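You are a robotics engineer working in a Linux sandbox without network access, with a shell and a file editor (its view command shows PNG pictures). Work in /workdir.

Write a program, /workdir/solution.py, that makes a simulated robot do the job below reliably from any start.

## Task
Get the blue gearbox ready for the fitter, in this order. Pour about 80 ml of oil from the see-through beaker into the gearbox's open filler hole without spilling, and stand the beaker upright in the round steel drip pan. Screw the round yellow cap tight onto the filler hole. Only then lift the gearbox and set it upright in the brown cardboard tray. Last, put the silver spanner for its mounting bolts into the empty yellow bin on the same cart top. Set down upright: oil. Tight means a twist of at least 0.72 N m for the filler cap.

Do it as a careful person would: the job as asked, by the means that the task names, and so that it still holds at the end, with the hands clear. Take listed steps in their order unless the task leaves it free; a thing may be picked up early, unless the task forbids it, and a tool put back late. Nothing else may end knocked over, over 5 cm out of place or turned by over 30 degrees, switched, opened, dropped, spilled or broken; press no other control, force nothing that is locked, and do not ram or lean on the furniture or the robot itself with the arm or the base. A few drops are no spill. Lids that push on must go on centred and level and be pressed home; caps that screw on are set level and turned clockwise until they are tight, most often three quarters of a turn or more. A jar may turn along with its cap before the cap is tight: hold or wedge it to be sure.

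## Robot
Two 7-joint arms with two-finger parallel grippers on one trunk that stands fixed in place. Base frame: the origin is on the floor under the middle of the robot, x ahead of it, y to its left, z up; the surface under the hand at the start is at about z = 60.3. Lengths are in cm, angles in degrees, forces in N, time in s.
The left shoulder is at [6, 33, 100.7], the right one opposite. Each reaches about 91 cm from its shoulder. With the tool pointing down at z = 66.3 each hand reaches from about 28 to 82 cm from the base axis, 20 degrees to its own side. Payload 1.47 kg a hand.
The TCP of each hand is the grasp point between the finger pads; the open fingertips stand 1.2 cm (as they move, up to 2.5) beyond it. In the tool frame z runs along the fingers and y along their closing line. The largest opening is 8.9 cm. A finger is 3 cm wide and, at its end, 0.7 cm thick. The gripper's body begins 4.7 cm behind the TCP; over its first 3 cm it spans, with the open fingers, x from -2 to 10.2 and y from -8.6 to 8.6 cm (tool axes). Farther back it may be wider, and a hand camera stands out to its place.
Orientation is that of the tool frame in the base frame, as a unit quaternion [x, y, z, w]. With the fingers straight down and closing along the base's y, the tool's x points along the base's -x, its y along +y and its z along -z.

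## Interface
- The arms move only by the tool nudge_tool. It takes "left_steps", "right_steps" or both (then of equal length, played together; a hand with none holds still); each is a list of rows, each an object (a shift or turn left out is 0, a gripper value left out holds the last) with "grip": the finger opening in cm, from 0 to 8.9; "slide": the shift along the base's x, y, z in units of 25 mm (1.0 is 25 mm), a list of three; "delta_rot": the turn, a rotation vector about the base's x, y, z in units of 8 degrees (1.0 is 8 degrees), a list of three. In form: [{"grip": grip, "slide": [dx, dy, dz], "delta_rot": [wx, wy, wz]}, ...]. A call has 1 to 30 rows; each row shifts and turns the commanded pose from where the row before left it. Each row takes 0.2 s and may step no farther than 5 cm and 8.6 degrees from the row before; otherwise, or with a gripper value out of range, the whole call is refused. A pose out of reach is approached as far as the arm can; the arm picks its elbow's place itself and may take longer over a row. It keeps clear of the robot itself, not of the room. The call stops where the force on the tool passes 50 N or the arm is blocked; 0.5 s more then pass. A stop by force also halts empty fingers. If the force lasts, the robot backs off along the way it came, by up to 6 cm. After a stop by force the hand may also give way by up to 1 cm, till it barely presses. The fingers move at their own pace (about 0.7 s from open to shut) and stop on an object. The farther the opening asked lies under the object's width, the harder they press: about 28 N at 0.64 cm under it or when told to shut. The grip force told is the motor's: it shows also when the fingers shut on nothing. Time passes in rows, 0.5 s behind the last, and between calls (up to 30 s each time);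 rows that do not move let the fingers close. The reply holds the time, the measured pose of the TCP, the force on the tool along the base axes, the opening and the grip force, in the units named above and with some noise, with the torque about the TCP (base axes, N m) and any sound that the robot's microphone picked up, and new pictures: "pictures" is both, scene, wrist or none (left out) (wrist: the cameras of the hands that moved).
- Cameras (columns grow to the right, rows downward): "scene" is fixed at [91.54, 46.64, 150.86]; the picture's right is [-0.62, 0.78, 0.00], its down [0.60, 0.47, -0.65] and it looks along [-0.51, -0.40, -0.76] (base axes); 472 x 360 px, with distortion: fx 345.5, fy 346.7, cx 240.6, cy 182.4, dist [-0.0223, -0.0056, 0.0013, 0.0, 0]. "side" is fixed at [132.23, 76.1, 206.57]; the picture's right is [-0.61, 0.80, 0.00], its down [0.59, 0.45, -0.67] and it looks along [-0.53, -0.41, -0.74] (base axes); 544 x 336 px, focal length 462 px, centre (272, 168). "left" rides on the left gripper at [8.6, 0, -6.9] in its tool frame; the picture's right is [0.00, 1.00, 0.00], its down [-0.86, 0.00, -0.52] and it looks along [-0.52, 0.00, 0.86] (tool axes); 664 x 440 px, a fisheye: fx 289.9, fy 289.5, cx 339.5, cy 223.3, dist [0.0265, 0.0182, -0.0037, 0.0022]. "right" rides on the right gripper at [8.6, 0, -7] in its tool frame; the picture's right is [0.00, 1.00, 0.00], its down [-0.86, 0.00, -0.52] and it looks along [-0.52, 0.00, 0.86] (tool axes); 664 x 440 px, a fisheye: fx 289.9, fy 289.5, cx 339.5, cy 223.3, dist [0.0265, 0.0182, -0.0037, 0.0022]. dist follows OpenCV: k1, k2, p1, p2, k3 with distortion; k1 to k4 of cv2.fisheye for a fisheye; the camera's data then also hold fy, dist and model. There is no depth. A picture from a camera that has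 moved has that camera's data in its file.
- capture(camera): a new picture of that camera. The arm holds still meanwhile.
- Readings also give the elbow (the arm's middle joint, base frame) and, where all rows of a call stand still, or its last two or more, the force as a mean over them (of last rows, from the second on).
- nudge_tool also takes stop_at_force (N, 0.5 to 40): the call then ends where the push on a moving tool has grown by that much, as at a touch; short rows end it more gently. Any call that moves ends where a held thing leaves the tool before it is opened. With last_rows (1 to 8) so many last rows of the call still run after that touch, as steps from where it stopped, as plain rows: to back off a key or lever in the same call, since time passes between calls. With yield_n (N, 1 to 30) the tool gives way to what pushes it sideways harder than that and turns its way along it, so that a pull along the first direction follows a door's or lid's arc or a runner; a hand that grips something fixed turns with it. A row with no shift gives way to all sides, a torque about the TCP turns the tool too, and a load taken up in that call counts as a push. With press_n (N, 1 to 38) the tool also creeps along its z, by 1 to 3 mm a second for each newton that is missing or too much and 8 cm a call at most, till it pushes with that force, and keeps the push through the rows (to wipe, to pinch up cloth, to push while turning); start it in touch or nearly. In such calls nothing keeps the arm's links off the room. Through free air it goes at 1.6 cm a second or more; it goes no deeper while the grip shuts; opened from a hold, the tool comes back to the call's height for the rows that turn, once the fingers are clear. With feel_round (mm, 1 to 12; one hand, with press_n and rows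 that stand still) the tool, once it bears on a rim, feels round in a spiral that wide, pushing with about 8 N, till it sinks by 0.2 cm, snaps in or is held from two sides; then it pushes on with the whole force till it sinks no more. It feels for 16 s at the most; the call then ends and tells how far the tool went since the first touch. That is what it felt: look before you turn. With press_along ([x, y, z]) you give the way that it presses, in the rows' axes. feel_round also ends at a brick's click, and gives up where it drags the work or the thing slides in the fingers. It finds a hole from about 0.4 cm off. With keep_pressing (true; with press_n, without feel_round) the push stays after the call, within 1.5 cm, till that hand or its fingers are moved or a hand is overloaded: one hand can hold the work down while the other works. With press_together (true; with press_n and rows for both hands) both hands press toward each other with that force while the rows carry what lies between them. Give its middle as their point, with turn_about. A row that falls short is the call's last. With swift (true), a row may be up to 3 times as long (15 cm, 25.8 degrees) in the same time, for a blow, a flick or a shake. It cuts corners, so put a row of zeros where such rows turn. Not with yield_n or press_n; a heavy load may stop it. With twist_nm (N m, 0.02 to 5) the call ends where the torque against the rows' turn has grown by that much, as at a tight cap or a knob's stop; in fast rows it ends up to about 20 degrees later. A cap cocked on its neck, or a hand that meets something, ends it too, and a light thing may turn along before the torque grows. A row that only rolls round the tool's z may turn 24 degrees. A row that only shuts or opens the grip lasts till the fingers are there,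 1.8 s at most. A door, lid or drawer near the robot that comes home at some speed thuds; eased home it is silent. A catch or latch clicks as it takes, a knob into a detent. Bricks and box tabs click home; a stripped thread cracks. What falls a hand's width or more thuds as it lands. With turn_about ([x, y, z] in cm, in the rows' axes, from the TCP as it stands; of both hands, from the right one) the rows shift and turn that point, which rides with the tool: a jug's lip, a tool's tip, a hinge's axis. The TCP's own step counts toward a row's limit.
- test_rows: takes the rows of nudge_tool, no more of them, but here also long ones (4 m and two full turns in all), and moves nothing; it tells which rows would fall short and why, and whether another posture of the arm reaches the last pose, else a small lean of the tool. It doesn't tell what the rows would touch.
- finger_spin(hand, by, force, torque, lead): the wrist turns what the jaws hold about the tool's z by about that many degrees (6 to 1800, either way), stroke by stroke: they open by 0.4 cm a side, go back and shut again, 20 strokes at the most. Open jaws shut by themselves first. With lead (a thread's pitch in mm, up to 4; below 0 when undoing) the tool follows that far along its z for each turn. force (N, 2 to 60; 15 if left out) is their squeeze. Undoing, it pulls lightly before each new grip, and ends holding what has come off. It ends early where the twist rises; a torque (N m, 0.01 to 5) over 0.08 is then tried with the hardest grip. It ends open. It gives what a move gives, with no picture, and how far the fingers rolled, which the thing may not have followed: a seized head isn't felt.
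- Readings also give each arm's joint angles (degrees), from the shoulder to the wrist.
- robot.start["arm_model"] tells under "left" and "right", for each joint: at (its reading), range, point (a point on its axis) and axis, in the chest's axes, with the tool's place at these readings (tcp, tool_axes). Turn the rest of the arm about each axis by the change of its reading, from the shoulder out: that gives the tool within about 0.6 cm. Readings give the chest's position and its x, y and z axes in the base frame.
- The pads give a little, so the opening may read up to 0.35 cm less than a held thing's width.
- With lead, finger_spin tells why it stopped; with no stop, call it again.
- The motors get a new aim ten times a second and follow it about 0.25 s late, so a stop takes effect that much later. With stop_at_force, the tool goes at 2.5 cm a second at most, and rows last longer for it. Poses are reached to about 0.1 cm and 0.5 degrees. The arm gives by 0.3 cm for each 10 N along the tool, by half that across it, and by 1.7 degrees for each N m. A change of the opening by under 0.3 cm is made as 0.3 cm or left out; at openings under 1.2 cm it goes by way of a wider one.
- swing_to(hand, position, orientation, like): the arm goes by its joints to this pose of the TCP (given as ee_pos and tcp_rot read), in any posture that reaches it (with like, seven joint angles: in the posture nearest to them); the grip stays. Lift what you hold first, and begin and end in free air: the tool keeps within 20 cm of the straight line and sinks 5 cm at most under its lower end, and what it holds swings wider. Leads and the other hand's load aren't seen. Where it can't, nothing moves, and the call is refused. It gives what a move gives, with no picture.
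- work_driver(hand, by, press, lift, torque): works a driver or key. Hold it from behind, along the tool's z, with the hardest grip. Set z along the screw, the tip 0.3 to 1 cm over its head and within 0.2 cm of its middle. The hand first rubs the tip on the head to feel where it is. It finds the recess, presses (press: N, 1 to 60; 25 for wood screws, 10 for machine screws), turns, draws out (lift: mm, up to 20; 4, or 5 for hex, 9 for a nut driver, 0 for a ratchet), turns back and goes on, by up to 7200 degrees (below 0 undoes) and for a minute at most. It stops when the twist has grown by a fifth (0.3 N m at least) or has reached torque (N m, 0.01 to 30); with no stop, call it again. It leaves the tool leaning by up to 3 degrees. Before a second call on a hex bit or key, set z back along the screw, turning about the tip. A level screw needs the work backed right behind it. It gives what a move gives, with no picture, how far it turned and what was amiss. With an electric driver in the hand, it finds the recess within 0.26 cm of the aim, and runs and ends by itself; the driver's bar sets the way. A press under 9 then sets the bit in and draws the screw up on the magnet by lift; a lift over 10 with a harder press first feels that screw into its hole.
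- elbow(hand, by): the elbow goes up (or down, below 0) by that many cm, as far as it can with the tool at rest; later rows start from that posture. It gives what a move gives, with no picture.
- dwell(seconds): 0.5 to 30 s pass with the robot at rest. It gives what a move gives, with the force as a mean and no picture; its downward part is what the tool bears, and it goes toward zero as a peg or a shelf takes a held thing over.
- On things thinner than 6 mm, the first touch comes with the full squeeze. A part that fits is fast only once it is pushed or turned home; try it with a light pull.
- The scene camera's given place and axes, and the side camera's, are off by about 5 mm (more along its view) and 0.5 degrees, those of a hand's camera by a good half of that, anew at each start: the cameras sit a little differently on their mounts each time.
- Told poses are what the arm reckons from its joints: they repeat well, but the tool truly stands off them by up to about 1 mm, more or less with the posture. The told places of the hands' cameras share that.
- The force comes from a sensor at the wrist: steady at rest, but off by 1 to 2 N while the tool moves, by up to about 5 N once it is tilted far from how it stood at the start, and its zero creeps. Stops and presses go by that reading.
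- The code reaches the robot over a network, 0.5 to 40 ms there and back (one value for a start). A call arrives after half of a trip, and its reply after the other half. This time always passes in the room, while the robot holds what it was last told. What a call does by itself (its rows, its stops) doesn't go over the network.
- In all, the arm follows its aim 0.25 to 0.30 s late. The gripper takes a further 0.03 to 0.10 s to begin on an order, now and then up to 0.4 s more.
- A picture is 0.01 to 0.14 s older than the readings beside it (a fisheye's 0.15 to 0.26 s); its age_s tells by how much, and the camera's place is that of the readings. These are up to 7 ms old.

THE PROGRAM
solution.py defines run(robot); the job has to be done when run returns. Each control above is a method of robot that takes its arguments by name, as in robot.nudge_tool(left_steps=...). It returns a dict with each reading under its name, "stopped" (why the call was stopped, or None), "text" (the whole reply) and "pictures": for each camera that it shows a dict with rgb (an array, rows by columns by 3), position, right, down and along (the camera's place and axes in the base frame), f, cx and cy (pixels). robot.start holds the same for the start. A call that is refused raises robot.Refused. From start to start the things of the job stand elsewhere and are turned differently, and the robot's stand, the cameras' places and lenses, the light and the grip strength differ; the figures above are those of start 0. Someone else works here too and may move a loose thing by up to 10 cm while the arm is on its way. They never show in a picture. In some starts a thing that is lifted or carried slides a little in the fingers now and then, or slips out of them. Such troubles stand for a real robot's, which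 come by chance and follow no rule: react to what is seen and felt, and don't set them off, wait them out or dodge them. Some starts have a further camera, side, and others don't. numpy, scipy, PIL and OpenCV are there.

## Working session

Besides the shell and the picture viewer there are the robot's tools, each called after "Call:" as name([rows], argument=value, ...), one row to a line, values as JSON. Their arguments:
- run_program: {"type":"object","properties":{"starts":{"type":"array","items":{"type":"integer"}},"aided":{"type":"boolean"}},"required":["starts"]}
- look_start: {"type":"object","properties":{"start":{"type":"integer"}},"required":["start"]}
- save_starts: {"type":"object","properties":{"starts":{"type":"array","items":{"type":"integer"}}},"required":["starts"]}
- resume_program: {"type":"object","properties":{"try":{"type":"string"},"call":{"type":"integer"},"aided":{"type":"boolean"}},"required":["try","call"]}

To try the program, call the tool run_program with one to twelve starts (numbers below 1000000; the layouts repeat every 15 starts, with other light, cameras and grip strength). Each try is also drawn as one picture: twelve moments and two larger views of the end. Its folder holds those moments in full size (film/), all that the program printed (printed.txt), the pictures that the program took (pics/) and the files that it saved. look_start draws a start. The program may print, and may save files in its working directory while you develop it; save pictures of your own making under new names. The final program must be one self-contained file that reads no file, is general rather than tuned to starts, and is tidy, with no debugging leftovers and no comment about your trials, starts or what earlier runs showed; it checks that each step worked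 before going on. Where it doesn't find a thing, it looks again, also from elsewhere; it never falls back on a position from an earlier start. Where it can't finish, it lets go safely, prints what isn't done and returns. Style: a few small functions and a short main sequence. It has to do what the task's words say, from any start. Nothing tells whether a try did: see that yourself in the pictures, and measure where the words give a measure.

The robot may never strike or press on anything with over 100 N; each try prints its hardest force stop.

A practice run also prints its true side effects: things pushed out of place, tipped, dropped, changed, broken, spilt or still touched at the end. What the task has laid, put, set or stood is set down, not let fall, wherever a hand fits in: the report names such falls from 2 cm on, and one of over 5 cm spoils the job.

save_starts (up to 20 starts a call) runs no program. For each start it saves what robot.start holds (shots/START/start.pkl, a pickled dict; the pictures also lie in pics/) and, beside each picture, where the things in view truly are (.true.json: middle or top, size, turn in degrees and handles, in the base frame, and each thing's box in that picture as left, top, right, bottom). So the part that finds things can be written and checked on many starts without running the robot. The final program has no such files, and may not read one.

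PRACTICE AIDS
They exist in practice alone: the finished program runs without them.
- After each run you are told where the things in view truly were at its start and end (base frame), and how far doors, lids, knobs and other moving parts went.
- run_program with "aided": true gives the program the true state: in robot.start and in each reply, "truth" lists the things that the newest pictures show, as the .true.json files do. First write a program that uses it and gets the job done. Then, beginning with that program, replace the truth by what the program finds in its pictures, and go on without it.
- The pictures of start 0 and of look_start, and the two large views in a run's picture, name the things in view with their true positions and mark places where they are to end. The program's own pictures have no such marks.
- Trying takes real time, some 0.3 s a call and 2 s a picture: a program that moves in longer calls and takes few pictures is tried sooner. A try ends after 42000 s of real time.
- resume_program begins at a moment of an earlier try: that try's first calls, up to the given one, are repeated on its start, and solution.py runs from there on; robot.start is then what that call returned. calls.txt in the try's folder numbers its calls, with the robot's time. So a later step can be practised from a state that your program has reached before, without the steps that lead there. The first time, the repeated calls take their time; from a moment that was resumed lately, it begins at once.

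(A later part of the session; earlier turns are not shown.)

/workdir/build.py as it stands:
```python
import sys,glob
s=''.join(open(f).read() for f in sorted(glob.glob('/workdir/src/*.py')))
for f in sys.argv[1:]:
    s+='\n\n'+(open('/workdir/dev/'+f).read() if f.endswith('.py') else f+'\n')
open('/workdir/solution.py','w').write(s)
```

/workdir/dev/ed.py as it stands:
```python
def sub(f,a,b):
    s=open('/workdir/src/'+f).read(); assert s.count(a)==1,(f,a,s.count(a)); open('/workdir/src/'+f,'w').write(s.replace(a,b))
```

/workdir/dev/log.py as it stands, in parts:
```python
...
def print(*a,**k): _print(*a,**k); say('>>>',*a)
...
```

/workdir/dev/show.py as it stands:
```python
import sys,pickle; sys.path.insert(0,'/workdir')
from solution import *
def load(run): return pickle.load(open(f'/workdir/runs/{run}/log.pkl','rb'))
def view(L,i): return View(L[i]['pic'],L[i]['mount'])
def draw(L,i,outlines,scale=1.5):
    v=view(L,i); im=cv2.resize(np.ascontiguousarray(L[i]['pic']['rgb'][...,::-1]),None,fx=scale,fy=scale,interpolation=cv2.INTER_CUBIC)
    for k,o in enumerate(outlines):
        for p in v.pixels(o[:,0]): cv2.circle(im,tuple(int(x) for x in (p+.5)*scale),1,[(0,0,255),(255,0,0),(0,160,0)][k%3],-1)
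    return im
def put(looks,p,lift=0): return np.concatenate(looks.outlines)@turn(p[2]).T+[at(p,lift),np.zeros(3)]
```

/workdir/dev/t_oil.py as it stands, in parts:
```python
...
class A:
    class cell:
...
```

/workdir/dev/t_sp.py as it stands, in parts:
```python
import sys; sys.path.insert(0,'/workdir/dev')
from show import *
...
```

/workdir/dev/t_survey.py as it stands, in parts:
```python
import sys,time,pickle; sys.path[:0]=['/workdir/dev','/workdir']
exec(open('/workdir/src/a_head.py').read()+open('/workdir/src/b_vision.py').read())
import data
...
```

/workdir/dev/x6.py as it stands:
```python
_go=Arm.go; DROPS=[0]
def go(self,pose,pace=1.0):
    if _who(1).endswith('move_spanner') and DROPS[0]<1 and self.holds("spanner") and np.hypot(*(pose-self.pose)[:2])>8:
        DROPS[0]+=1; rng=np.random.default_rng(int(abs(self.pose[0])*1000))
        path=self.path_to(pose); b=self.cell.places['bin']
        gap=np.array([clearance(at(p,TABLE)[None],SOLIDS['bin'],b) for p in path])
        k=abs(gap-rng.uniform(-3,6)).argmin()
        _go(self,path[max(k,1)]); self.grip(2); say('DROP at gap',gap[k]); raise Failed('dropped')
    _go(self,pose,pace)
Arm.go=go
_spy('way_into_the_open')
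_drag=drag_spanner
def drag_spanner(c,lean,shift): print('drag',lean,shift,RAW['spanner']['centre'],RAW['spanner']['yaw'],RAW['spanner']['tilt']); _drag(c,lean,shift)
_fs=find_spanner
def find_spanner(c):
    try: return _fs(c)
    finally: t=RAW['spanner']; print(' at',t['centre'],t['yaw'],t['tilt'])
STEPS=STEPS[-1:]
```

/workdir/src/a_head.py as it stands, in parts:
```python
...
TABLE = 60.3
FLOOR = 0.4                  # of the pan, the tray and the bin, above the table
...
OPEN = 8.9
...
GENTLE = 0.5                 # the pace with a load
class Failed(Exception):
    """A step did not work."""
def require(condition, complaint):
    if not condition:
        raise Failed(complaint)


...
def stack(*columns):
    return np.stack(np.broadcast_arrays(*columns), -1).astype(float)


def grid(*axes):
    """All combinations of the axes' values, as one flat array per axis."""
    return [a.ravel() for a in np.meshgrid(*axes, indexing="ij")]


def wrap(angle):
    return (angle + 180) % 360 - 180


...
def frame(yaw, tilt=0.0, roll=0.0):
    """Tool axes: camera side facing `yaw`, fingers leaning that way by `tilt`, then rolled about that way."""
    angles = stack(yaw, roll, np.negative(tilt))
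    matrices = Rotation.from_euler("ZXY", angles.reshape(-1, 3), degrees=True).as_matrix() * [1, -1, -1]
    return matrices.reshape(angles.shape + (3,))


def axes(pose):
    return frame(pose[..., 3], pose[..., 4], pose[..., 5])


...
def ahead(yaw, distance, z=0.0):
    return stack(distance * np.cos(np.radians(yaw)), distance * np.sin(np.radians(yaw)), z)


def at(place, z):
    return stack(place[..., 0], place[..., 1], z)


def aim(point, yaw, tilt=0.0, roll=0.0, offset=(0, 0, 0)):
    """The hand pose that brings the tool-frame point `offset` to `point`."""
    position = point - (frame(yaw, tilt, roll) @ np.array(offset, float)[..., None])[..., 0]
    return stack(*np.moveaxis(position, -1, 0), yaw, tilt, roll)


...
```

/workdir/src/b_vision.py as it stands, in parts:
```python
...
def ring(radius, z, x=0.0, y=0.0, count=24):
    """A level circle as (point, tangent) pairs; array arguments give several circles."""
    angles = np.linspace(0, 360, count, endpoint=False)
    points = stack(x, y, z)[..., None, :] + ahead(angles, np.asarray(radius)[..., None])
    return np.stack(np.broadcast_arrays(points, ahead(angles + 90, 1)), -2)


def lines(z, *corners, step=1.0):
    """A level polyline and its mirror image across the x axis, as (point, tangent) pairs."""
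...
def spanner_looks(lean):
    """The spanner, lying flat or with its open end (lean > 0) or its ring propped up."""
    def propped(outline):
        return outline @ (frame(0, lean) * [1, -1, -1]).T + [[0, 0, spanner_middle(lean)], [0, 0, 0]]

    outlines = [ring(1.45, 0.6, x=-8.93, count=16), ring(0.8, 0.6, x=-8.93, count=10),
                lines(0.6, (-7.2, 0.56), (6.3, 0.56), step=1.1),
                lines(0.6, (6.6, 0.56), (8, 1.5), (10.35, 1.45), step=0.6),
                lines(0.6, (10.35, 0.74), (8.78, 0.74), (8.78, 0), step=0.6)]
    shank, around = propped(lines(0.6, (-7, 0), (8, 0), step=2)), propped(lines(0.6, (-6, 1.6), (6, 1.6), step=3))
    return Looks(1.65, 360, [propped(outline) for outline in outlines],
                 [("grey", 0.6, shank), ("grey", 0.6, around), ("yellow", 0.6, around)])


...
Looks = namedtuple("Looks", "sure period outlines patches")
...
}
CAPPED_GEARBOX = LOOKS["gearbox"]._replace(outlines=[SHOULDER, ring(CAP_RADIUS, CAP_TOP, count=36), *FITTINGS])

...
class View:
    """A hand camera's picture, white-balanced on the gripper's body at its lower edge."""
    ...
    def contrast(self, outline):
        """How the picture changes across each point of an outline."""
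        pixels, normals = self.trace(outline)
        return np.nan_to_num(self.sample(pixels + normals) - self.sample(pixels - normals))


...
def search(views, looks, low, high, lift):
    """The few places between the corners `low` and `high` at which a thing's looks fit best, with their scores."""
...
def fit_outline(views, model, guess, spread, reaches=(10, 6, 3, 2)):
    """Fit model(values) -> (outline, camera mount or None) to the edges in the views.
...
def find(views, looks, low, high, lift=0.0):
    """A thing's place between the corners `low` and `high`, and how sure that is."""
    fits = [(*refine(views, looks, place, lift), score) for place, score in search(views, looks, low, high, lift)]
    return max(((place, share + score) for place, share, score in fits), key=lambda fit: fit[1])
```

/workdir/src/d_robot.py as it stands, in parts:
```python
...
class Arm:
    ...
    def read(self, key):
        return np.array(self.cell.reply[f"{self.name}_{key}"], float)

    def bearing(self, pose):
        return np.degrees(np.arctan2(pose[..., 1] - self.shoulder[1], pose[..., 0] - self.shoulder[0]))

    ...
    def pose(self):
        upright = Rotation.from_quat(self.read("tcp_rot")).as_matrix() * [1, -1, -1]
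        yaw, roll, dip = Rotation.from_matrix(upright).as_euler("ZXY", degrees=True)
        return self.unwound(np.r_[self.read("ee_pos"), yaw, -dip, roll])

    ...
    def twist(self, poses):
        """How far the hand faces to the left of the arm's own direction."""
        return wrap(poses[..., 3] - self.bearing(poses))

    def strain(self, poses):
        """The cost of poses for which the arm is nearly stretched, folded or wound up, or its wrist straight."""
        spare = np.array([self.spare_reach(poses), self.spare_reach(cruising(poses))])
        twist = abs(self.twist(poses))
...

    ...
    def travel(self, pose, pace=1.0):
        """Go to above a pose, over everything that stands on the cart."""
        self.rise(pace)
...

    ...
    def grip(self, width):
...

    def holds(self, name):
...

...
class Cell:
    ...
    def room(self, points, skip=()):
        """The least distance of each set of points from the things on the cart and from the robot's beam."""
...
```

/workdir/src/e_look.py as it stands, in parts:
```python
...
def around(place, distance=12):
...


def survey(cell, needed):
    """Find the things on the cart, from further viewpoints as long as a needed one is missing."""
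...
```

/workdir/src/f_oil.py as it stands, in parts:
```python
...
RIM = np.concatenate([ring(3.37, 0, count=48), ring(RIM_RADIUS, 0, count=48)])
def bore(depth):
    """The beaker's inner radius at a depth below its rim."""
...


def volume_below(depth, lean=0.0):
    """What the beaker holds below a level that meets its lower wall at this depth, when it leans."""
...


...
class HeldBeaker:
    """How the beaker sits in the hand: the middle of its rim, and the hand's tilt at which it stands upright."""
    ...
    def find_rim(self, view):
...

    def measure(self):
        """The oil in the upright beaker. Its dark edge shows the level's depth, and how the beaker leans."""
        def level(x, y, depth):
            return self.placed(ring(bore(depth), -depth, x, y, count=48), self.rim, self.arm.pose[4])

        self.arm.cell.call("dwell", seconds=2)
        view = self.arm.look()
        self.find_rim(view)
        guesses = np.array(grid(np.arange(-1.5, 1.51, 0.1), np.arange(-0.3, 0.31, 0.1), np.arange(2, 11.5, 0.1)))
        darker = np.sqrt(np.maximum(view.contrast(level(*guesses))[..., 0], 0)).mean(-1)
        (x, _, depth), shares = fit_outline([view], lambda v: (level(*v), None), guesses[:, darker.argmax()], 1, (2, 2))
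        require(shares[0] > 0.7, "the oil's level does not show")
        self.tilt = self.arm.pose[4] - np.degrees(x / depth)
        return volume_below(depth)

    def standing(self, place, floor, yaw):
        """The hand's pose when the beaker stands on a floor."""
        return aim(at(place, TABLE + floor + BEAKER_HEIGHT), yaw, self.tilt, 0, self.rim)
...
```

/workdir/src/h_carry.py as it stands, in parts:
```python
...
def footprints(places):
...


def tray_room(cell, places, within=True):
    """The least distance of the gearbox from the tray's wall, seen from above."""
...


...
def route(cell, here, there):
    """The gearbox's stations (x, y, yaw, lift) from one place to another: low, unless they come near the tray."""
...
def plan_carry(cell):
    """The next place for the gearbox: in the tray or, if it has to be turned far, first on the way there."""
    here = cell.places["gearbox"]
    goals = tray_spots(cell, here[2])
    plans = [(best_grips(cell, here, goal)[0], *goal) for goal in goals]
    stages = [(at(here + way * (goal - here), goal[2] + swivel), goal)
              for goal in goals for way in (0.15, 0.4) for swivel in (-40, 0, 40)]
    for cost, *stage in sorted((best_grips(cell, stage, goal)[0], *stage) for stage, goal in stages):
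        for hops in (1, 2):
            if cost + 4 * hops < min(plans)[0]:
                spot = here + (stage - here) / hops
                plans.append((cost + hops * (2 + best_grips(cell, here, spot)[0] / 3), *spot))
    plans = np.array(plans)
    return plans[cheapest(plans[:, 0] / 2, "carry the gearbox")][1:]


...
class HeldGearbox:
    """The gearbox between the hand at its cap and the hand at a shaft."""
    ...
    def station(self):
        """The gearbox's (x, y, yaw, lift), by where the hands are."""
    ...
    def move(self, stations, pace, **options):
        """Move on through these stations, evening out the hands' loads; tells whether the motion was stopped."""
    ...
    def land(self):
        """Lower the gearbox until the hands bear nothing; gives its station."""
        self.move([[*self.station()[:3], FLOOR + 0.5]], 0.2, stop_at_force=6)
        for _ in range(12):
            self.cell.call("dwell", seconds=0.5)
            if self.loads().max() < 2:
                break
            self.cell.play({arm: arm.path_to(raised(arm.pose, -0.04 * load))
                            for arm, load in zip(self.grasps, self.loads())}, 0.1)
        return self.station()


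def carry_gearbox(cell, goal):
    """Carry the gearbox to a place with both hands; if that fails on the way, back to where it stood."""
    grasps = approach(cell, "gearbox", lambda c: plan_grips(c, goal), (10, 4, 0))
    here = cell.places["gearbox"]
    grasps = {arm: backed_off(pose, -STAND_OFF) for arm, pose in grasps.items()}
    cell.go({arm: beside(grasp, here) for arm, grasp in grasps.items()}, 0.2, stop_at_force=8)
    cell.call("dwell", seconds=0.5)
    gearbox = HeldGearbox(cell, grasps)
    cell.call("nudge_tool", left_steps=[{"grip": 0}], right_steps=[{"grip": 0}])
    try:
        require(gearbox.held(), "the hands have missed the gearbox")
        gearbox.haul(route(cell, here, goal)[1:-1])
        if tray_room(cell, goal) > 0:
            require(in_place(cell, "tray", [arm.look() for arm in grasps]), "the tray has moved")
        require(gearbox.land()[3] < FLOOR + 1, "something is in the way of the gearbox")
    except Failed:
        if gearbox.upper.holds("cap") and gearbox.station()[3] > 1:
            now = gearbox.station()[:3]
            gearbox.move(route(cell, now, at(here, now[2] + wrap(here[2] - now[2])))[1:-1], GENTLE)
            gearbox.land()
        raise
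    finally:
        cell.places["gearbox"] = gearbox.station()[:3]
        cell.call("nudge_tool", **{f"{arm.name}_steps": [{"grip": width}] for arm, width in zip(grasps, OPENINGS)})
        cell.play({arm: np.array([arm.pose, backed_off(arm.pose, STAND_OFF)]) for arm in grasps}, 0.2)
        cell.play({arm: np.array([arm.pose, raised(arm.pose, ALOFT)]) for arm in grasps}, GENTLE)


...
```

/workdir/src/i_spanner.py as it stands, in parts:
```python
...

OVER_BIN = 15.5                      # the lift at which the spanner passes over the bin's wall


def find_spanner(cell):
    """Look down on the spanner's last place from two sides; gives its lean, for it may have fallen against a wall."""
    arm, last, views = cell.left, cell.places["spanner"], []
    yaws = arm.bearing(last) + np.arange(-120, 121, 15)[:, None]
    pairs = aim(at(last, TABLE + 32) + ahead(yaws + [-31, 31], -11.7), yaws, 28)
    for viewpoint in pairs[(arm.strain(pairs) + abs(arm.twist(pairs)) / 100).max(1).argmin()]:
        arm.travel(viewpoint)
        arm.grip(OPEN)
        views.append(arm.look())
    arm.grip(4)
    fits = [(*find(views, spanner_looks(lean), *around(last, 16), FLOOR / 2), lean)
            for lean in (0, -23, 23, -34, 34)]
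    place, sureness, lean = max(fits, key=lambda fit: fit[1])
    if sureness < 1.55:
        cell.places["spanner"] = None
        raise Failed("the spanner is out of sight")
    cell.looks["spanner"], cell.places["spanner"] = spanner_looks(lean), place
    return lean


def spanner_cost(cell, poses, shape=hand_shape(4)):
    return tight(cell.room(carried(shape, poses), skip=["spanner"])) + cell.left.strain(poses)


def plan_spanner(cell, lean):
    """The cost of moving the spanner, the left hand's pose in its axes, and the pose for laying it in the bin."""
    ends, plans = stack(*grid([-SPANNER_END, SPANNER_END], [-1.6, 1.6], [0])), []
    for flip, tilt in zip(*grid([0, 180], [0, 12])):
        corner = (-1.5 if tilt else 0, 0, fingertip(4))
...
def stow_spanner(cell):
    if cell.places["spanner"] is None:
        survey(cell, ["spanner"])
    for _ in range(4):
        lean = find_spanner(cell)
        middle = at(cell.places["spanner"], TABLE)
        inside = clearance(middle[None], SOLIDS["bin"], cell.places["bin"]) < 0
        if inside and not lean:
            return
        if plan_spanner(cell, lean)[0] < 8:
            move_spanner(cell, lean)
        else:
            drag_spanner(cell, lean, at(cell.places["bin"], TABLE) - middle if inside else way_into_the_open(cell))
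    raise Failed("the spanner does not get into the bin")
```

```bash
cd /workdir; grep -ln "def spanner_looks" src/*; python3 - <<'EOF'
import sys; sys.path.insert(0,'/workdir/dev')
from ed import sub
sub('b_vision.py','''    return Looks(1.65, 360, [propped(outline) for outline in outlines],
                 [("grey", 0.6, shank), ("grey", 0.6, around), ("yellow", 0.6, around)])''','''    return Looks(1.8, 360, [propped(outline) for outline in outlines],
                 [("glint", 1.4, shank), ("grey", 0.6, shank), ("grey", 0.6, around), ("yellow", 0.6, around)])''')
sub('b_vision.py','''CAPPED_GEARBOX =''','''SPANNER_ON_EDGE = Looks(1.7, 180, [lines(TABLE + 2.2, (-7, 0.3), (7, 0.3), step=1.4),
                                   lines(TABLE + 3, (7.6, 0.4), (10.4, 0.4), (10.4, 0), step=0.5),
                                   lines(TABLE + 3, (-7.6, 0.4), (-10.4, 0.4), (-10.4, 0), step=0.5)],
                        [("glint", 2, lines(TABLE + 2.2, (-9, 0), (9, 0), step=1.5))])
CAPPED_GEARBOX =''')
EOF
python3 build.py; export OMP_NUM_THREADS=1; (python3 dev/t_sp.py $(ls runs | grep ^025) $(ls runs | grep ^027 | head -6) > /tmp/o1 &  python3 dev/t_sp.py $(ls runs | grep ^026) $(ls runs | grep ^027 | tail -6) > /tmp/o2; wait); cat /tmp/o1 /tmp/o2 | sed 's/_start/_/' | grep CLOSE | cut -c7-170; cat /tmp/o1 /tmp/o2 | grep SURVEY | awk '{print $(NF-2),$NF,$(NF-3),$2,$3,$4,$5,$6}' | sort -n | head -22; echo; cat /tmp/o1 /tmp/o2 | grep SURVEY | awk '{print $NF,$(NF-2),$2,$3}' | sort -rn | head -8;  cat /tmp/o1 /tmp/o2 | grep -c SURVEY
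```

```text
src/b_vision.py
025_0 35 [43.5, 22.2, 60.7] 0 E: 1.36/1.20 0: 2.69/1.22 -23: 2.22/1.22 23: 2.10/1.13 -34: 1.87/1.27 34: 1.93/1.35
025_1 15 [57.9, 35.9, 60.7] 0 E: 1.53/1.40 0: 2.68/1.40 -23: 2.24/1.29 23: 2.27/1.25 -34: 2.00/1.30 34: 2.10/1.15
025_11 25 [62.9, 25.5, 60.6] 179 E: 1.68/1.44 0: 2.80/1.43 -23: 2.35/1.36 23: 2.44/1.31 -34: 2.21/1.25 34: 2.33/1.22
025_13 15 [49.4, 39.0, 61.2] 91 E: 2.07/1.39 0: 1.89/1.34 -23: 1.69/1.27 23: 1.73/1.15 -34: 1.60/1.22 34: 1.60/1.12
025_2 5 [49.9, 19.3, 60.7] 0 E: 1.56/1.06 0: 2.65/1.27 -23: 2.06/1.38 23: 2.22/1.37 -34: 2.01/1.32 34: 2.03/1.26
025_2 25 [74.3, 15.5, 64.7] 158 E: 1.32/1.55 0: 2.16/1.29 -23: 2.40/1.16 23: 1.98/1.39 -34: 2.09/1.30 34: 1.83/1.37
025_2 31 [74.3, 15.5, 64.7] 158 E: 1.57/1.58 0: 2.35/1.39 -23: 2.67/1.32 23: 2.29/1.25 -34: 2.31/1.19 34: 1.96/1.29
025_3 19 [66.3, 61.6, 0.3] 179 E: 0.00/1.46 0: 1.24/1.30 -23: 0.00/1.46 23: 0.00/1.28 -34: 0.00/1.35 34: 0.00/1.25
025_4 5 [46.7, 25.8, 60.7] 0 E: 1.47/1.44 0: 2.62/1.34 -23: 2.20/1.23 23: 2.31/1.26 -34: 1.86/1.23 34: 2.09/1.37
025_5 5 [45.0, 24.8, 60.7] 0 E: 1.41/1.28 0: 2.61/1.30 -23: 2.13/1.24 23: 2.25/1.49 -34: 2.03/1.35 34: 2.14/1.41
025_5 25 [63.9, 26.5, 64.8] 22 E: 1.20/1.34 0: 1.33/1.20 -23: 1.51/1.15 23: 2.04/1.26 -34: 0.00/1.22 34: 0.00/1.14
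025_5 31 [63.9, 26.5, 64.8] 22 E: 1.32/1.26 0: 1.58/1.28 -23: 1.91/1.20 23: 2.24/1.25 -34: 1.65/1.37 34: 1.52/1.18
025_6 5 [52.5, 13.6, 60.7] 0 E: 1.32/1.05 0: 2.54/1.61 -23: 2.19/1.31 23: 2.18/1.37 -34: 1.81/1.21 34: 2.08/1.27
025_6 25 [68.8, 17.3, 61.9] 90 E: 0.00/1.40 0: 0.00/1.25 -23: 0.00/1.26 23: 0.00/1.30 -34: 0.00/1.21 34: 0.00/1.33
025_6 31 [68.8, 17.3, 61.9] 90 E: 0.00/1.39 0: 0.00/1.23 -23: 0.00/1.25 23: 0.00/1.24 -34: 0.00/1.21 34: 0.00/1.23
025_6 43 [68.8, 17.3, 61.9] 90 E: 0.00/1.35 0: 0.00/1.33 -23: 0.00/1.26 23: 0.00/1.26 -34: 0.00/1.17 34: 0.00/1.30
025_7 15 [49.2, 27.3, 60.7] 0 E: 1.57/1.30 0: 2.62/1.48 -23: 2.25/1.38 23: 2.29/1.34 -34: 1.99/1.32 34: 2.09/1.30
025_8 5 [45.9, 19.2, 60.7] 0 E: 1.31/1.19 0: 2.59/1.40 -23: 1.86/1.38 23: 1.96/1.34 -34: 1.77/1.20 34: 1.75/1.25
025_8 15 [55.9, 22.9, 64.4] 158 E: 0.00/0.84 0: 1.58/1.22 -23: 2.44/1.20 23: 2.04/1.28 -34: 2.03/1.21 34: 1.64/1.26
025_8 25 [56.7, 20.5, 64.5] 157 E: 0.00/1.12 0: 1.48/1.29 -23: 2.06/1.24 23: 1.75/1.24 -34: 1.40/1.15 34: 0.98/1.25
025_8 32 [75.4, 26.1, 61.0] 179 E: 1.72/1.50 0: 2.51/1.70 -23: 2.14/1.63 23: 2.05/1.58 -34: 1.85/1.61 34: 1.82/1.70
025_9 15 [55.7, 27.6, 60.7] 0 E: 1.50/1.56 0: 2.61/1.54 -23: 2.19/1.48 23: 2.22/1.46 -34: 2.10/1.36 34: 1.93/1.39
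027_30 95 [65.7, 30.6, 61.1] 0 E: 1.53/1.43 0: 2.77/1.56 -23: 2.07/1.72 23: 2.05/1.61 -34: 1.89/1.68 34: 1.69/1.61
027_31 89 [72.5, 31.2, 61.1] 0 E: 1.57/1.39 0: 2.77/1.49 -23: 2.32/1.33 23: 2.14/1.31 -34: 1.96/1.31 34: 1.89/1.24
027_32 83 [82.5, 22.3, 61.1] 0 E: 1.72/1.48 0: 2.52/1.42 -23: 2.23/1.42 23: 2.25/1.27 -34: 2.18/1.35 34: 2.19/1.20
027_33 76 [47.1, 36.5, 60.7] 0 E: 1.33/1.38 0: 2.65/1.70 -23: 2.13/1.41 23: 2.07/1.67 -34: 1.90/1.63 34: 1.66/1.46
027_34 83 [71.8, 28.1, 61.1] 0 E: 1.65/1.49 0: 2.76/1.59 -23: 2.14/1.63 23: 2.03/1.73 -34: 1.94/1.58 34: 1.84/1.62
027_35 93 [70.0, 32.5, 61.1] 0 E: 1.57/1.43 0: 2.66/1.43 -23: 2.10/1.33 23: 2.02/1.32 -34: 1.89/1.36 34: 1.77/1.27
026_1 15 [65.6, 30.4, 61.1] 0 E: 1.63/1.38 0: 2.59/1.50 -23: 2.28/1.34 23: 2.28/1.30 -34: 2.14/1.36 34: 2.19/1.15
026_12 15 [59.3, 23.1, 60.6] 179 E: 1.59/1.40 0: 2.76/1.25 -23: 2.19/1.16 23: 2.15/1.31 -34: 1.89/1.14 34: 2.01/1.29
026_15 15 [47.9, 22.8, 60.7] 0 E: 1.55/1.48 0: 2.71/1.46 -23: 2.30/1.39 23: 2.37/1.37 -34: 2.01/1.29 34: 2.21/1.20
026_2 15 [62.6, 23.6, 60.7] 0 E: 1.50/1.53 0: 2.72/1.38 -23: 2.16/1.35 23: 2.28/1.37 -34: 2.08/1.30 34: 2.16/1.22
026_21 15 [74.2, 21.6, 68.3] 135 E: 0.00/1.41 0: 0.00/1.32 -23: 0.00/1.31 23: 0.00/1.27 -34: 0.00/1.30 34: 0.00/1.13
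026_24 15 [48.5, 29.6, 61.9] 90 E: 0.00/1.51 0: 0.00/1.50 -23: 0.00/1.28 23: 0.00/1.39 -34: 0.00/1.28 34: 0.00/1.36
026_25 15 [63.4, 25.4, 61.9] 90 E: 1.85/1.41 0: 1.95/1.40 -23: 1.80/1.40 23: 1.83/1.37 -34: 1.64/1.28 34: 1.67/1.17
026_26 15 [60.5, 24.0, 60.7] 0 E: 1.38/1.46 0: 2.72/1.41 -23: 2.26/1.54 23: 2.26/1.30 -34: 2.06/1.25 34: 2.14/1.31
026_4 15 [53.3, 26.5, 60.7] 0 E: 1.37/1.41 0: 2.63/1.29 -23: 2.19/1.31 23: 2.17/1.35 -34: 1.90/1.29 34: 2.02/1.45
026_5 15 [61.1, 28.6, 65.2] 31 E: 0.00/1.43 0: 0.00/1.26 -23: 1.39/1.14 23: 1.81/1.15 -34: 1.40/1.23 34: 0.00/1.17
026_7 15 [46.4, 35.4, 60.6] 179 E: 1.65/1.45 0: 2.78/1.43 -23: 2.30/1.53 23: 2.33/1.46 -34: 1.96/1.55 34: 2.09/1.57
027_36 96 [52.5, 13.6, 60.7] 0 E: 1.17/1.18 0: 2.46/1.24 -23: 2.06/1.21 23: 1.97/1.10 -34: 1.73/1.17 34: 1.84/1.19
027_37 102 [69.2, 34.7, 61.1] 0 E: 1.67/1.59 0: 2.80/1.51 -23: 2.13/1.33 23: 2.15/1.32 -34: 1.92/1.31 34: 1.76/1.39
027_38 89 [75.5, 25.8, 61.1] 0 E: 1.64/1.55 0: 2.80/1.86 -23: 2.05/1.66 23: 2.04/1.78 -34: 1.93/1.66 34: 1.80/1.71
027_39 76 [46.1, 30.0, 60.7] 0 E: 1.26/1.42 0: 2.56/1.23 -23: 2.03/1.23 23: 2.04/1.29 -34: 1.87/1.37 34: 1.86/1.37
027_40 140 [51.0, 14.5, 60.7] 0 E: 1.29/1.37 0: 2.56/1.46 -23: 2.21/1.25 23: 2.24/1.28 -34: 1.97/1.16 34: 2.22/1.20
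027_41 83 [77.5, 27.9, 61.1] 0 E: 1.59/1.50 0: 2.73/1.49 -23: 2.38/1.59 23: 2.43/1.59 -34: 2.23/1.79 34: 2.35/1.61
0.00 1.59 179 025_start3 17 [66.3, 61.6, 0.3]
1.31 1.59 135 026_start21 13 [74.2, 21.6, 68.3]
1.33 1.68 158 025_start8 13 [55.9, 22.9, 64.4]
1.51 1.75 157 025_start8 23 [56.7, 20.5, 64.5]
1.59 1.81 90 026_start24 13 [48.5, 29.6, 61.9]
1.61 1.51 31 026_start5 13 [61.1, 28.6, 65.2]
1.66 1.67 91 025_start13 13 [49.4, 39.0, 61.2]
1.75 1.61 22 025_start5 23 [63.9, 26.5, 64.8]
1.78 1.74 0 026_start15 13 [47.9, 22.8, 60.7]
1.81 1.41 158 025_start2 23 [74.3, 15.5, 64.7]
1.83 1.79 0 027_start37 3 [39.4, 14.3, 60.7]
1.85 1.83 0 025_start7 3 [39.4, 14.3, 60.7]
1.85 1.86 0 026_start7 3 [39.4, 14.3, 60.7]
1.86 1.86 0 027_start37 88 [39.4, 14.3, 60.7]
1.88 1.79 0 027_start41 3 [45.7, 21.0, 60.7]
1.90 1.54 90 026_start25 13 [63.4, 25.4, 61.9]
1.91 1.67 0 027_start36 3 [52.5, 13.6, 60.7]
1.91 1.80 90 025_start6 23 [68.8, 17.3, 61.9]
1.95 1.44 0 027_start35 3 [45.0, 24.8, 60.7]
1.96 1.82 0 025_start0 3 [42.0, 22.0, 60.7]
1.98 1.48 0 026_start14 3 [36.6, 40.1, 60.7]
1.98 1.72 0 026_start15 3 [42.0, 22.0, 60.7]

1.95 2.00 027_start41 74
1.92 2.51 026_start26 13
1.89 2.17 027_start30 3
1.87 2.10 025_start11 3
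1.87 2.01 026_start26 3
1.86 1.86 027_start37 88
1.86 1.85 026_start7 3
1.84 2.26 027_start34 74
82
```

```bash
cd /workdir; python3 - <<'EOF'
import sys; sys.path.insert(0,'/workdir/dev')
from ed import sub
s=open('src/i_spanner.py').read()
a=s.index('OVER_BIN ='); b=s.index('def spanner_cost')
s=s[:a]+'''OVER_BIN = 15.5                      # the lift at which the spanner passes over the bin's wall
SPANNER_LIES = [(0, SPANNER_ON_EDGE)] + [(lean, spanner_looks(lean)) for lean in (0, -23, 23, -34, 34)]
CART_QUARTERS = stack(*grid([40, 66], [28, 2]), 0)


def look_down(arm, spot):
    """Two views of a spot from above."""
    yaws, views = arm.bearing(spot) + np.arange(-120, 121, 15)[:, None], []
    pairs = aim(at(spot, TABLE + 32) + ahead(yaws + [-31, 31], -11.7), yaws, 28)
    for viewpoint in pairs[(arm.strain(pairs) + abs(arm.twist(pairs)) / 100).max(1).argmin()]:
        arm.travel(viewpoint)
        arm.grip(OPEN)
        views.append(arm.look())
    return views


def find_spanner(cell):
    """Find the spanner, at its last place or elsewhere; gives its lean, for it may have fallen against a wall."""
    for spot in (cell.places["spanner"], cell.places["bin"], *CART_QUARTERS):
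        if spot is None:
            continue
        views = look_down(cell.left, spot)
        fits = [(*find(views, looks, *around(spot, 16), FLOOR / 2), lean, looks) for lean, looks in SPANNER_LIES]
        place, sureness, lean, looks = max(fits, key=lambda fit: fit[1] - fit[3].sure)
        if sureness > looks.sure:
            cell.looks["spanner"], cell.places["spanner"] = looks, place
            return lean
    raise Failed("the spanner is out of sight")


'''+s[b:]
open('src/i_spanner.py','w').write(s)
sub('i_spanner.py','''    if cell.places["spanner"] is None:
        survey(cell, ["spanner"])
''','')
sub('i_spanner.py','''            return
        if plan_spanner''','''            return
        cell.left.grip(4)
        if plan_spanner''')
sub('b_vision.py','[("glint", 2, lines','[("glint", 2.2, lines')
EOF
python3 build.py; cat > dev/t_lvl.py <<'EOF'
import sys; sys.path.insert(0,'/workdir/dev')
from show import *
class A:
    def __init__(s,l): s.pose=l['pose']; s.l=l; s.cell=s
    def call(s,*a,**k): pass
    def look(s): return View(s.l['pic'],s.l['mount'])
def joint(b,v,depth,roll=True):
    def model(q):
        rim,tilt,side,depth=q[:3],q[3],q[4],q[5]
        hand=axes(b.arm.pose); mid=b.arm.pose[:3]+hand@rim
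        B=hand@frame(0,tilt).T@frame(0,0,side)@np.diag([1,-1,-1])
        rimo=RIM@B.T+[mid,np.zeros(3)]
        lev=ring(bore(depth),0,count=48)+[mid-B[:,2]*depth,np.zeros(3)]
        return np.concatenate([rimo,lev]),None
    return fit_outline([v],model,[*b.rim,b.tilt,0,depth],[1,1,1,10,10,1],(2,2))
for r in sys.argv[1:]:
    L=load(r); b=HeldBeaker(None)
    for i,l in enumerate(L):
        if not l['who'].endswith('measure'): continue
        b.arm=A(l)
        try: vol=b.measure()
        except Failed as e: print(r,i,e); b=HeldBeaker(None); continue
        depth=brentq(lambda d:volume_below(d)-vol,0,11.5); t=l['raw']['beaker']
        q,sh=joint(b,b.arm.look(),depth)
        b2=HeldBeaker(b.arm); b2.tilt=b.tilt; 
        for _ in range(2): v2=b2.measure()
        print(r[-2:],i,'hand %.1f true %d ext %.1f | old %.1f lean %.1f | iter %.1f lean %.1f | joint %.1f lean %.1f side %.1f share %.2f'%(l['pose'][4],t['tilt'],np.ptp(t['foot_top_z']),vol,b.tilt-l['pose'][4],v2,b2.tilt-l['pose'][4],volume_below(q[5]),q[3]-l['pose'][4],q[4],sh[0]),flush=True)
EOF
export OMP_NUM_THREADS=1; (python3 dev/t_lvl.py $(ls runs | grep ^027 | head -6) > /tmp/o1 &  python3 dev/t_lvl.py $(ls runs | grep ^027 | tail -6) > /tmp/o2; wait); cat /tmp/o1 /tmp/o2
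```

```text
30 23 hand 44.7 true 0 ext 12.1 | old 208.4 lean 0.6 | iter 208.5 lean 0.7 | joint 208.7 lean 0.8 side 0.2 share 0.90
30 25 hand 45.2 true 0 ext 12.0 | old 134.8 lean 0.1 | iter 134.8 lean 0.1 | joint 134.7 lean 0.1 side 0.3 share 0.89
30 27 hand 45.1 true 0 ext 12.1 | old 130.3 lean 0.2 | iter 130.4 lean 0.2 | joint 130.7 lean 0.1 side 0.3 share 0.90
30 29 hand 45.1 true 0 ext 12.1 | old 130.6 lean -0.0 | iter 130.6 lean -0.0 | joint 130.6 lean -0.1 side 0.3 share 0.90
31 23 hand 45.1 true 1 ext 12.2 | old 163.3 lean 1.3 | iter 163.2 lean 1.6 | joint 162.2 lean 1.7 side -0.8 share 0.92
31 25 hand 46.4 true 1 ext 12.1 | old 92.5 lean 0.1 | iter 92.5 lean 0.1 | joint 92.2 lean 0.1 side -1.1 share 0.97
31 27 hand 46.3 true 1 ext 12.2 | old 87.2 lean 0.2 | iter 87.2 lean 0.2 | joint 87.4 lean 0.2 side -1.1 share 0.98
31 29 hand 44.8 true 2 ext 12.2 | old 85.3 lean 1.4 | iter 85.4 lean 1.3 | joint 85.1 lean 1.3 side -1.1 share 0.98
32 23 hand 45.0 true 1 ext 12.1 | old 153.5 lean 0.8 | iter 153.7 lean 1.0 | joint 153.6 lean 1.0 side 0.5 share 0.80
32 25 hand 45.6 true 1 ext 12.2 | old 78.4 lean 0.3 | iter 78.5 lean 0.3 | joint 78.6 lean 0.3 side 0.5 share 0.82
32 27 hand 44.8 true 1 ext 12.1 | old 76.8 lean 0.8 | iter 76.9 lean 0.8 | joint 76.8 lean 0.8 side 0.5 share 0.86
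33 23 hand 44.7 true 5 ext 12.8 | old 198.6 lean 3.1 | iter 198.7 lean 4.2 | joint 198.6 lean 4.2 side 0.4 share 0.90
33 25 hand 47.7 true 2 ext 12.3 | old 108.3 lean 1.1 | iter 108.4 lean 1.3 | joint 108.3 lean 1.3 side 0.4 share 0.90
33 27 hand 44.8 true 5 ext 12.7 | old 111.0 lean 4.1 | iter 111.0 lean 4.1 | joint 110.2 lean 4.1 side 0.0 share 0.94
34 23 hand 45.0 true 0 ext 12.1 | old 189.9 lean 0.1 | iter 189.9 lean 0.2 | joint 189.7 lean 0.2 side -0.3 share 0.88
34 25 hand 45.1 true 1 ext 12.1 | old 113.6 lean -0.1 | iter 113.5 lean -0.2 | joint 113.9 lean -0.1 side -0.4 share 0.91
34 27 hand 45.0 true 0 ext 12.0 | old 114.3 lean -0.1 | iter 114.2 lean -0.1 | joint 114.4 lean -0.2 side 0.0 share 0.90
35 23 hand 45.2 true 0 ext 12.1 | old 205.0 lean -0.0 | iter 204.9 lean 0.1 | joint 205.0 lean 0.1 side -0.5 share 0.87
35 25 hand 44.9 true 1 ext 12.1 | old 125.2 lean 0.1 | iter 125.1 lean 0.1 | joint 125.1 lean 0.1 side -0.6 share 0.87
35 27 hand 44.8 true 2 ext 12.2 | old 123.6 lean 1.0 | iter 123.5 lean 1.2 | joint 123.2 lean 1.2 side -0.8 share 0.89
36 23 hand 45.1 true 0 ext 12.0 | old 186.6 lean 0.4 | iter 186.7 lean 0.5 | joint 186.4 lean 0.5 side -0.5 share 0.85
36 25 hand 45.7 true 1 ext 12.2 | old 114.0 lean -0.3 | iter 113.9 lean -0.3 | joint 113.9 lean -0.3 side -0.2 share 0.86
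36 27 hand 45.4 true 0 ext 12.1 | old 113.3 lean -0.0 | iter 113.3 lean -0.0 | joint 112.6 lean -0.0 side -0.2 share 0.84
36 29 hand 45.4 true 1 ext 12.1 | old 108.9 lean -0.2 | iter 108.9 lean -0.3 | joint 109.5 lean -0.3 side -0.1 share 0.86
36 31 hand 45.0 true 0 ext 12.0 | old 109.9 lean 0.1 | iter 110.0 lean 0.1 | joint 109.7 lean 0.1 side -0.0 share 0.86
37 24 hand 45.2 true 0 ext 12.0 | old 187.5 lean 0.4 | iter 187.5 lean 0.6 | joint 187.9 lean 0.6 side 0.0 share 0.85
37 26 hand 45.5 true 1 ext 12.1 | old 117.8 lean -0.1 | iter 117.7 lean -0.2 | joint 117.5 lean -0.2 side -0.0 share 0.87
37 28 hand 45.7 true 1 ext 12.2 | old 108.7 lean -0.4 | iter 108.7 lean -0.4 | joint 109.1 lean -0.4 side 0.1 share 0.87
37 30 hand 45.3 true 1 ext 12.0 | old 109.2 lean -0.2 | iter 109.1 lean -0.2 | joint 109.1 lean -0.3 side 0.2 share 0.88
38 23 hand 44.9 true 0 ext 12.1 | old 195.6 lean 0.0 | iter 195.6 lean 0.0 | joint 195.3 lean 0.0 side 0.3 share 0.80
38 25 hand 44.8 true 1 ext 12.1 | old 123.5 lean 0.4 | iter 123.5 lean 0.4 | joint 123.5 lean 0.4 side 0.8 share 0.88
38 27 hand 45.4 true 2 ext 12.4 | old 125.3 lean -1.6 | iter 125.1 lean -1.9 | joint 125.0 lean -1.9 side 0.9 share 0.89
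38 29 hand 43.9 true 3 ext 12.3 | old 125.1 lean -1.8 | iter 124.7 lean -2.2 | joint 124.6 lean -2.2 side -0.2 share 0.96
38 31 hand 42.4 true 1 ext 12.2 | old 119.5 lean -0.9 | iter 119.4 lean -1.0 | joint 119.3 lean -1.0 side -0.2 share 0.96
38 33 hand 45.1 true 0 ext 12.0 | old 118.2 lean -0.8 | iter 118.3 lean -0.2 | joint 118.3 lean -0.2 side -0.2 share 0.97
39 23 hand 45.0 true 0 ext 12.0 | old 172.5 lean 0.4 | iter 172.5 lean 0.5 | joint 172.2 lean 0.6 side -0.4 share 0.90
39 25 hand 45.6 true 1 ext 12.1 | old 97.7 lean -0.2 | iter 97.8 lean -0.1 | joint 97.6 lean -0.3 side -0.4 share 0.90
39 27 hand 45.2 true 1 ext 12.1 | old 98.5 lean -0.1 | iter 98.4 lean -0.1 | joint 98.2 lean -0.1 side -0.4 share 0.92
027_start40 24 the beaker has slid in the hand
40 34 hand 44.9 true 2 ext 12.3 | old 165.9 lean 1.8 | iter 166.3 lean 2.2 | joint 165.0 lean 2.2 side 0.1 share 0.89
40 36 hand 46.2 true 1 ext 12.1 | old 88.5 lean 0.6 | iter 88.5 lean 0.7 | joint 88.5 lean 0.6 side 0.1 share 0.90
40 38 hand 45.0 true 2 ext 12.3 | old 87.1 lean 1.8 | iter 87.1 lean 1.8 | joint 86.9 lean 1.8 side 0.2 share 0.89
41 23 hand 45.0 true 0 ext 12.1 | old 208.5 lean 0.3 | iter 208.7 lean 0.5 | joint 209.0 lean 0.4 side -0.6 share 0.86
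41 25 hand 45.5 true 1 ext 12.2 | old 131.3 lean -0.5 | iter 131.4 lean -0.5 | joint 131.5 lean -0.5 side -0.6 share 0.87
41 27 hand 45.0 true 1 ext 12.1 | old 131.2 lean -0.4 | iter 131.4 lean -0.4 | joint 131.4 lean -0.4 side -0.4 share 0.87
```

```bash
cd /workdir; python3 - <<'EOF'
import re,glob
for f in sorted(glob.glob('runs/02[2-7]*/log.txt')):
    out=[];t0=None
    L=open(f).read().split('\n')
    for i,l in enumerate(L):
        m=re.match(r'#(\d+) t(\d+) r\d+ (\S+)',l)
        if not m: continue
        if m[3].endswith('take_up/grip') or (m[3].endswith('carry_gearbox') and ' g2' in l and 'L1 ' in l): t0=int(m[2]); out.append('|'+('sp' if 'spanner' in m[3] else 'cap' if 'cap' in m[3] else 'oil' if 'oil' in m[3] else 'gb'))
        if 'left the tool' in L[i+1]: out.append('SLIP+%ds z%s'%(int(m[2])-t0,re.search(r'\[\S+ \S+ (\S+)',l)[1]))
    if any('SLIP' in o for o in out): print(f[5:16],' '.join(out))
EOF
grep ">>>" runs/025_start0/log.txt | cut -c1-200
```

```text
025_start0/ |sp |sp SLIP+1s z64.8 |sp SLIP+1s z64.8 |sp SLIP+4s z86.3 |sp
025_start11 |sp SLIP+3s z81.6 |sp SLIP+5s z86.3
025_start6/ |sp SLIP+3s z79.6 |sp
026_start24 |sp SLIP+3s z78.6
027_start33 |oil |cap |gb |sp SLIP+3s z78.5 |sp
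027_start39 |oil |cap |gb |sp SLIP+6s z78.4
027_start40 |oil |oil |cap |gb |gb |gb SLIP+2s z73.1 SLIP+10s z94.9 |gb |sp SLIP+4s z78.4 |sp
>>> Could not put the spanner into the bin: dropped
>>> Could not put the spanner into the bin: a move was stopped: stopped in row 4 (left hand): the held thing left the tool; the commanded pose is now the measured one
>>> Could not put the spanner into the bin: a move was stopped: stopped in row 4 (left hand): the held thing left the tool; the commanded pose is now the measured one
>>> Could not put the spanner into the bin: a move was stopped: stopped in row 8 (left hand): the held thing left the tool; the commanded pose is now the measured one
>>> Could not put the spanner into the bin: dropped
>>> Could not put the spanner into the bin: there is no room to move the spanner
>>> Not done: put the spanner into the bin
>>> real 1071 calls 228 pics 56
```

```bash
cd /workdir; python3 - <<'EOF'
import sys; sys.path.insert(0,'/workdir/dev')
from ed import sub
sub('f_oil.py','''        self.arm.cell.call("dwell", seconds=2)
        view = self.arm.look()
        self.find_rim(view)
        guesses = np.array(grid(np.arange(-1.5, 1.51, 0.1), np.arange(-0.3, 0.31, 0.1), np.arange(2, 11.5, 0.1)))
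        darker = np.sqrt(np.maximum(view.contrast(level(*guesses))[..., 0], 0)).mean(-1)
        (x, _, depth), shares = fit_outline([view], lambda v: (level(*v), None), guesses[:, darker.argmax()], 1, (2, 2))
        require(shares[0] > 0.7, "the oil's level does not show")
        self.tilt = self.arm.pose[4] - np.degrees(x / depth)
        return volume_below(depth)
''','''        self.arm.cell.call("dwell", seconds=2)
        view = self.arm.look()
        guesses = np.array(grid(np.arange(-1.5, 1.51, 0.1), np.arange(-0.3, 0.31, 0.1), np.arange(2, 11.5, 0.1)))
        for _ in range(2):
            self.find_rim(view)
            darker = np.sqrt(np.maximum(view.contrast(level(*guesses))[..., 0], 0)).mean(-1)
            (x, _, depth), shares = fit_outline([view], lambda values: (level(*values), None),
                                                guesses[:, darker.argmax()], 1, (2, 2))
            require(shares[0] > 0.7, "the oil's level does not show")
            self.tilt = self.arm.pose[4] - np.degrees(x / depth)
        return volume_below(depth)
''')
sub('h_carry.py','''            if cost + 4 * hops < min(plans)[0]:
                spot = here + (stage - here) / hops
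''','''            spot = here + (stage - here) / hops
            if cost + 4 * hops < min(plans)[0] and cell.room(footprints(spot), skip=["gearbox"]) > 3:
''')
sub('h_carry.py','''        self.move([[*self.station()[:3], FLOOR + 0.5]], 0.2, stop_at_force=6)
        for _ in range(12):
''','''        if self.upper.holds("cap"):
            self.move([[*self.station()[:3], FLOOR + 0.5]], 0.2, stop_at_force=6)
        for _ in range(30):
''')
sub('h_carry.py','''        if gearbox.upper.holds("cap") and gearbox.station()[3] > 1:
            now = gearbox.station()[:3]
            gearbox.move(route(cell, now, at(here, now[2] + wrap(here[2] - now[2])))[1:-1], GENTLE)
            gearbox.land()
        raise
''','''        gearbox.return_to(here)
        raise
''')
sub('h_carry.py','''        return self.station()


def carry_gearbox''','''        return self.station()

    def return_to(self, place):
        """Bring a lifted gearbox back to a place with whichever hands still hold it."""
        now = self.station()
        if now[3] > 1:
            self.move(route(self.cell, now[:3], at(place, now[2] + wrap(place[2] - now[2])))[1:-1], GENTLE)
            self.land()


def carry_gearbox''')
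EOF
cat > dev/x7.py <<'EOF'
_haul=HeldGearbox.haul; GB=[0]
def haul(self,stations):
    if GB[0] or stations[0][3]<5: return _haul(self,stations)
    GB[0]=1; rng=np.random.default_rng(int(abs(self.upper.pose[0])*1000))
    k=int(rng.integers(1,max(len(stations)-1,2))); arm=self.upper if rng.random()<.7 else self.lower
    for leg in (stations[:1],stations[:1],stations[1:k]):
        if len(leg): self.move(leg,GENTLE)
    print('LOSE','cap' if arm is self.upper else 'shaft',k,'of',len(stations),'tray gap %.1f'%tray_room(self.cell,self.station()[:3],False))
    arm.grip(OPEN if arm is self.upper else 5); [a.look() for a in self.grasps]; print('  then',RAW['gearbox'])
    raise Failed('lost')
HeldGearbox.haul=haul
_land=HeldGearbox.land
def land(self):
    o=_land(self); [a.look() for a in self.grasps]; print('  landed',o,RAW['gearbox']['centre'],RAW['gearbox']['tilt']); return o
HeldGearbox.land=land
STEPS=[s for s in STEPS if s[1] is not pour_oil]
EOF
sed '/^STEPS=/d' dev/x6.py > dev/x6b.py; python3 build.py; OMP_NUM_THREADS=1 timeout 550 python3 dev/t_carry.py 2>&1 | tail -20
```

```text
1 TRAY [ 45.  -5. 175.] [ 71.   0. 256.] c10.2 7s  | l 20,40,0 q[2 68 47 77 -13 75 -123] q4>73 lee49 dq3 t[41. 17. 17.] | r 180,34,0 q[30 62 42 131 69 -69 -14] q4>91 lee26 dq6 t[36. 15. 14.]
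2 TRAY [ 36. -12. -82.] [ 74.  -8. -96.] c10.2 8s  | l 20,55,0 q[0 77 57 136 9 -61 -69] q4>61 lee34 dq5 t[43. 21. 13.] | r 0,-18,-12 q[-34 35 36 144 -10 21 93] q4>41 lee34 dq8 t[44. 12. 17.]
3 TRAY [36.  3. -1.] [62. -0.  0.] c11.9 7s  | r 70,20,0 q[25 27 17 142 -27 -6 -3] q4>97 lee37 dq11 t[36. 13. 17.] | l 270,34,-36 q[-25 50 37 128 16 40 -87] q4>45 lee34 dq7 t[41. 13. 14.]
4 TRAY [ 27.  -6. -18.] [ 70.  -6. -90.] c8.6 8s  | l 10,40,0 q[63 48 28 125 85 -58 -19] q4>69 lee37 dq6 t[42. 16. 16.] | r 0,-32,0 q[-18 51 42 120 -17 46 53] q4>75 lee49 dq3 t[39. 13. 15.]
5 hop  [50. -4. 80.] [52. -3. 53.] c6.3 7s  | r 30,20,0 q[-8 41 36 117 -7 27 -83] q4>117 lee60 dq3 t[30. 11. 15.] | l 0,-44,0 q[-24 59 42 114 23 23 61] q4>71 lee45 dq6 t[38. 15. 13.]
5 TRAY [52. -3. 53.] [78. -1. 66.] c24.4 6s  | r 0,55,0 q[-33 76 59 136 5 -42 -80] q4>67 lee36 dq5 t[42. 21. 13.] | l 270,56,-12 q[12 68 19 135 -11 -72 -11] q4>95 lee23 dq5 t[38.  8. 13.]
6 hop  [ 49.  -7. 165.] [ 51.  -6. 192.] c5.9 7s  | l 90,40,0 q[-12 58 49 112 0 19 -87] q4>112 lee59 dq3 t[28. 18. 12.] | r 90,-32,-36 q[-25 52 32 116 23 43 96] q4>77 lee51 dq5 t[36. 11. 12.]
6 TRAY [ 51.  -6. 192.] [ 83.   4. 179.] c13.5 7s  | l 120,55,0 q[-8 74 54 126 11 -53 -65] q4>49 lee30 dq6 t[46. 20. 14.] | r 90,-32,36 q[-41 67 41 135 -23 -24 65] q4>52 lee29 dq5 t[44. 17. 16.]
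7 hop  [  35.   -4. -170.] [  53.   -8. -217.] c7.5 12s  | l 90,20,0 q[24 27 27 141 18 -2 -52] q4>87 lee39 dq5 t[38. 10. 17.] | r 90,-32,-48 q[-26 62 39 111 -2 62 107] q4>111 lee55 dq3 t[26. 16.  6.]
7 TRAY [  53.   -8. -217.] [  80.  -13. -257.] c11.7 6s  | r 320,55,0 q[-41 69 56 112 3 34 -108] q4>67 lee37 dq3 t[41. 22. 13.] | l 180,45,12 q[16 68 38 129 30 -69 -51] q4>50 lee26 dq9 t[44. 16. 14.]
8 TRAY [ 40. -20. -47.] [ 76.  -6. -90.] c9.6 7s  | l 10,55,0 q[29 78 53 106 34 -71 -56] q4>45 lee24 dq8 t[45. 20. 14.] | r 0,-32,12 q[-49 52 42 122 -9 38 38] q4>69 lee44 dq3 t[41. 15. 16.]
9 TRAY [  46.   -4. -177.] [  70.  -17. -267.] c9.3 7s  | r 340,40,0 q[-12 64 49 89 -16 73 -126] q4>89 lee49 dq3 t[36. 17. 15.] | l 180,34,0 q[64 54 13 112 93 -43 -25] q4>58 lee37 dq9 t[42. 15. 15.]
10 hop  [ 38. -11.  56.] [ 43. -13.   4.] c7.4 9s  | l 170,0,0 q[50 35 4 112 -5 33 -77] q4>98 lee49 dq3 t[37.  4. 17.] | r 0,-18,48 q[0 76 41 71 -10 83 -30] q4>71 lee42 dq2 t[35. 16. 10.]
10 TRAY [ 43. -13.   4.] [ 71. -25.   4.] c12.7 7s  | r 110,20,0 q[-22 28 41 139 5 22 -102] q4>60 lee42 dq6 t[43. 11. 18.] | l 90,-32,-36 q[53 56 -5 135 3 -57 132] q4>55 lee34 dq5 t[45.  4. 19.]
11 TRAY [ 36. -16.   2.] [ 70.  -7. -99.] c8.5 7s  | l 40,20,0 q[84 46 -23 97 -3 46 111] q4>61 lee51 dq5 t[46.  8. 21.] | r 0,-32,0 q[-16 60 41 97 -28 69 35] q4>83 lee54 dq3 t[37. 14. 15.]
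12 hop  [ 42. -22. 179.] [ 57. -17. 270.] c12.0 11s  | l 90,40,0 q[53 65 -21 75 -95 -44 70] q4>75 lee50 dq3 t[42.  9. 18.] | r 90,-18,0 q[-23 29 22 145 41 12 47] q4>53 lee35 dq4 t[43.  5. 17.]
12 TRAY [ 57. -17. 270.] [ 79. -11. 270.] c13.1 7s  | l 40,55,0 q[25 65 26 98 5 -34 -31] q4>38 lee26 dq6 t[48. 13. 18.] | r 0,-32,12 q[-47 55 41 122 6 12 61] q4>51 lee37 dq7 t[44. 14. 16.]
13 TRAY [  34.   -4. -112.] [  78.    9. -180.] c10.2 7s  | l 100,40,0 q[41 51 39 130 69 -64 -24] q4>50 lee31 dq9 t[45. 16. 16.] | r 90,-32,36 q[-47 76 54 126 -33 29 35] q4>64 lee34 dq4 t[43. 22. 16.]
14 hop  [  36.   -9. -127.] [ 51.  -4. -47.] c10.4 9s  | r 100,40,0 q[26 57 46 130 86 -76 -8] q4>130 lee19 dq3 t[26. 12. 10.] | l 90,-18,-36 q[12 80 48 67 -16 65 1] q4>67 lee38 dq3 t[37. 18. 10.]
14 TRAY [ 51.  -4. -47.] [ 74.   4. -87.] c7.7 7s  | l 0,40,0 q[-3 59 54 124 41 -38 -74] q4>61 lee48 dq7 t[45. 16. 19.] | r 0,-32,24 q[-33 68 47 102 -11 31 44] q4>79 lee44 dq3 t[40. 18. 15.]
```

```bash
cd /workdir; python3 build.py log.py x6b.py x7.py; python3 -c "import solution"
```

```text
(no output)
```

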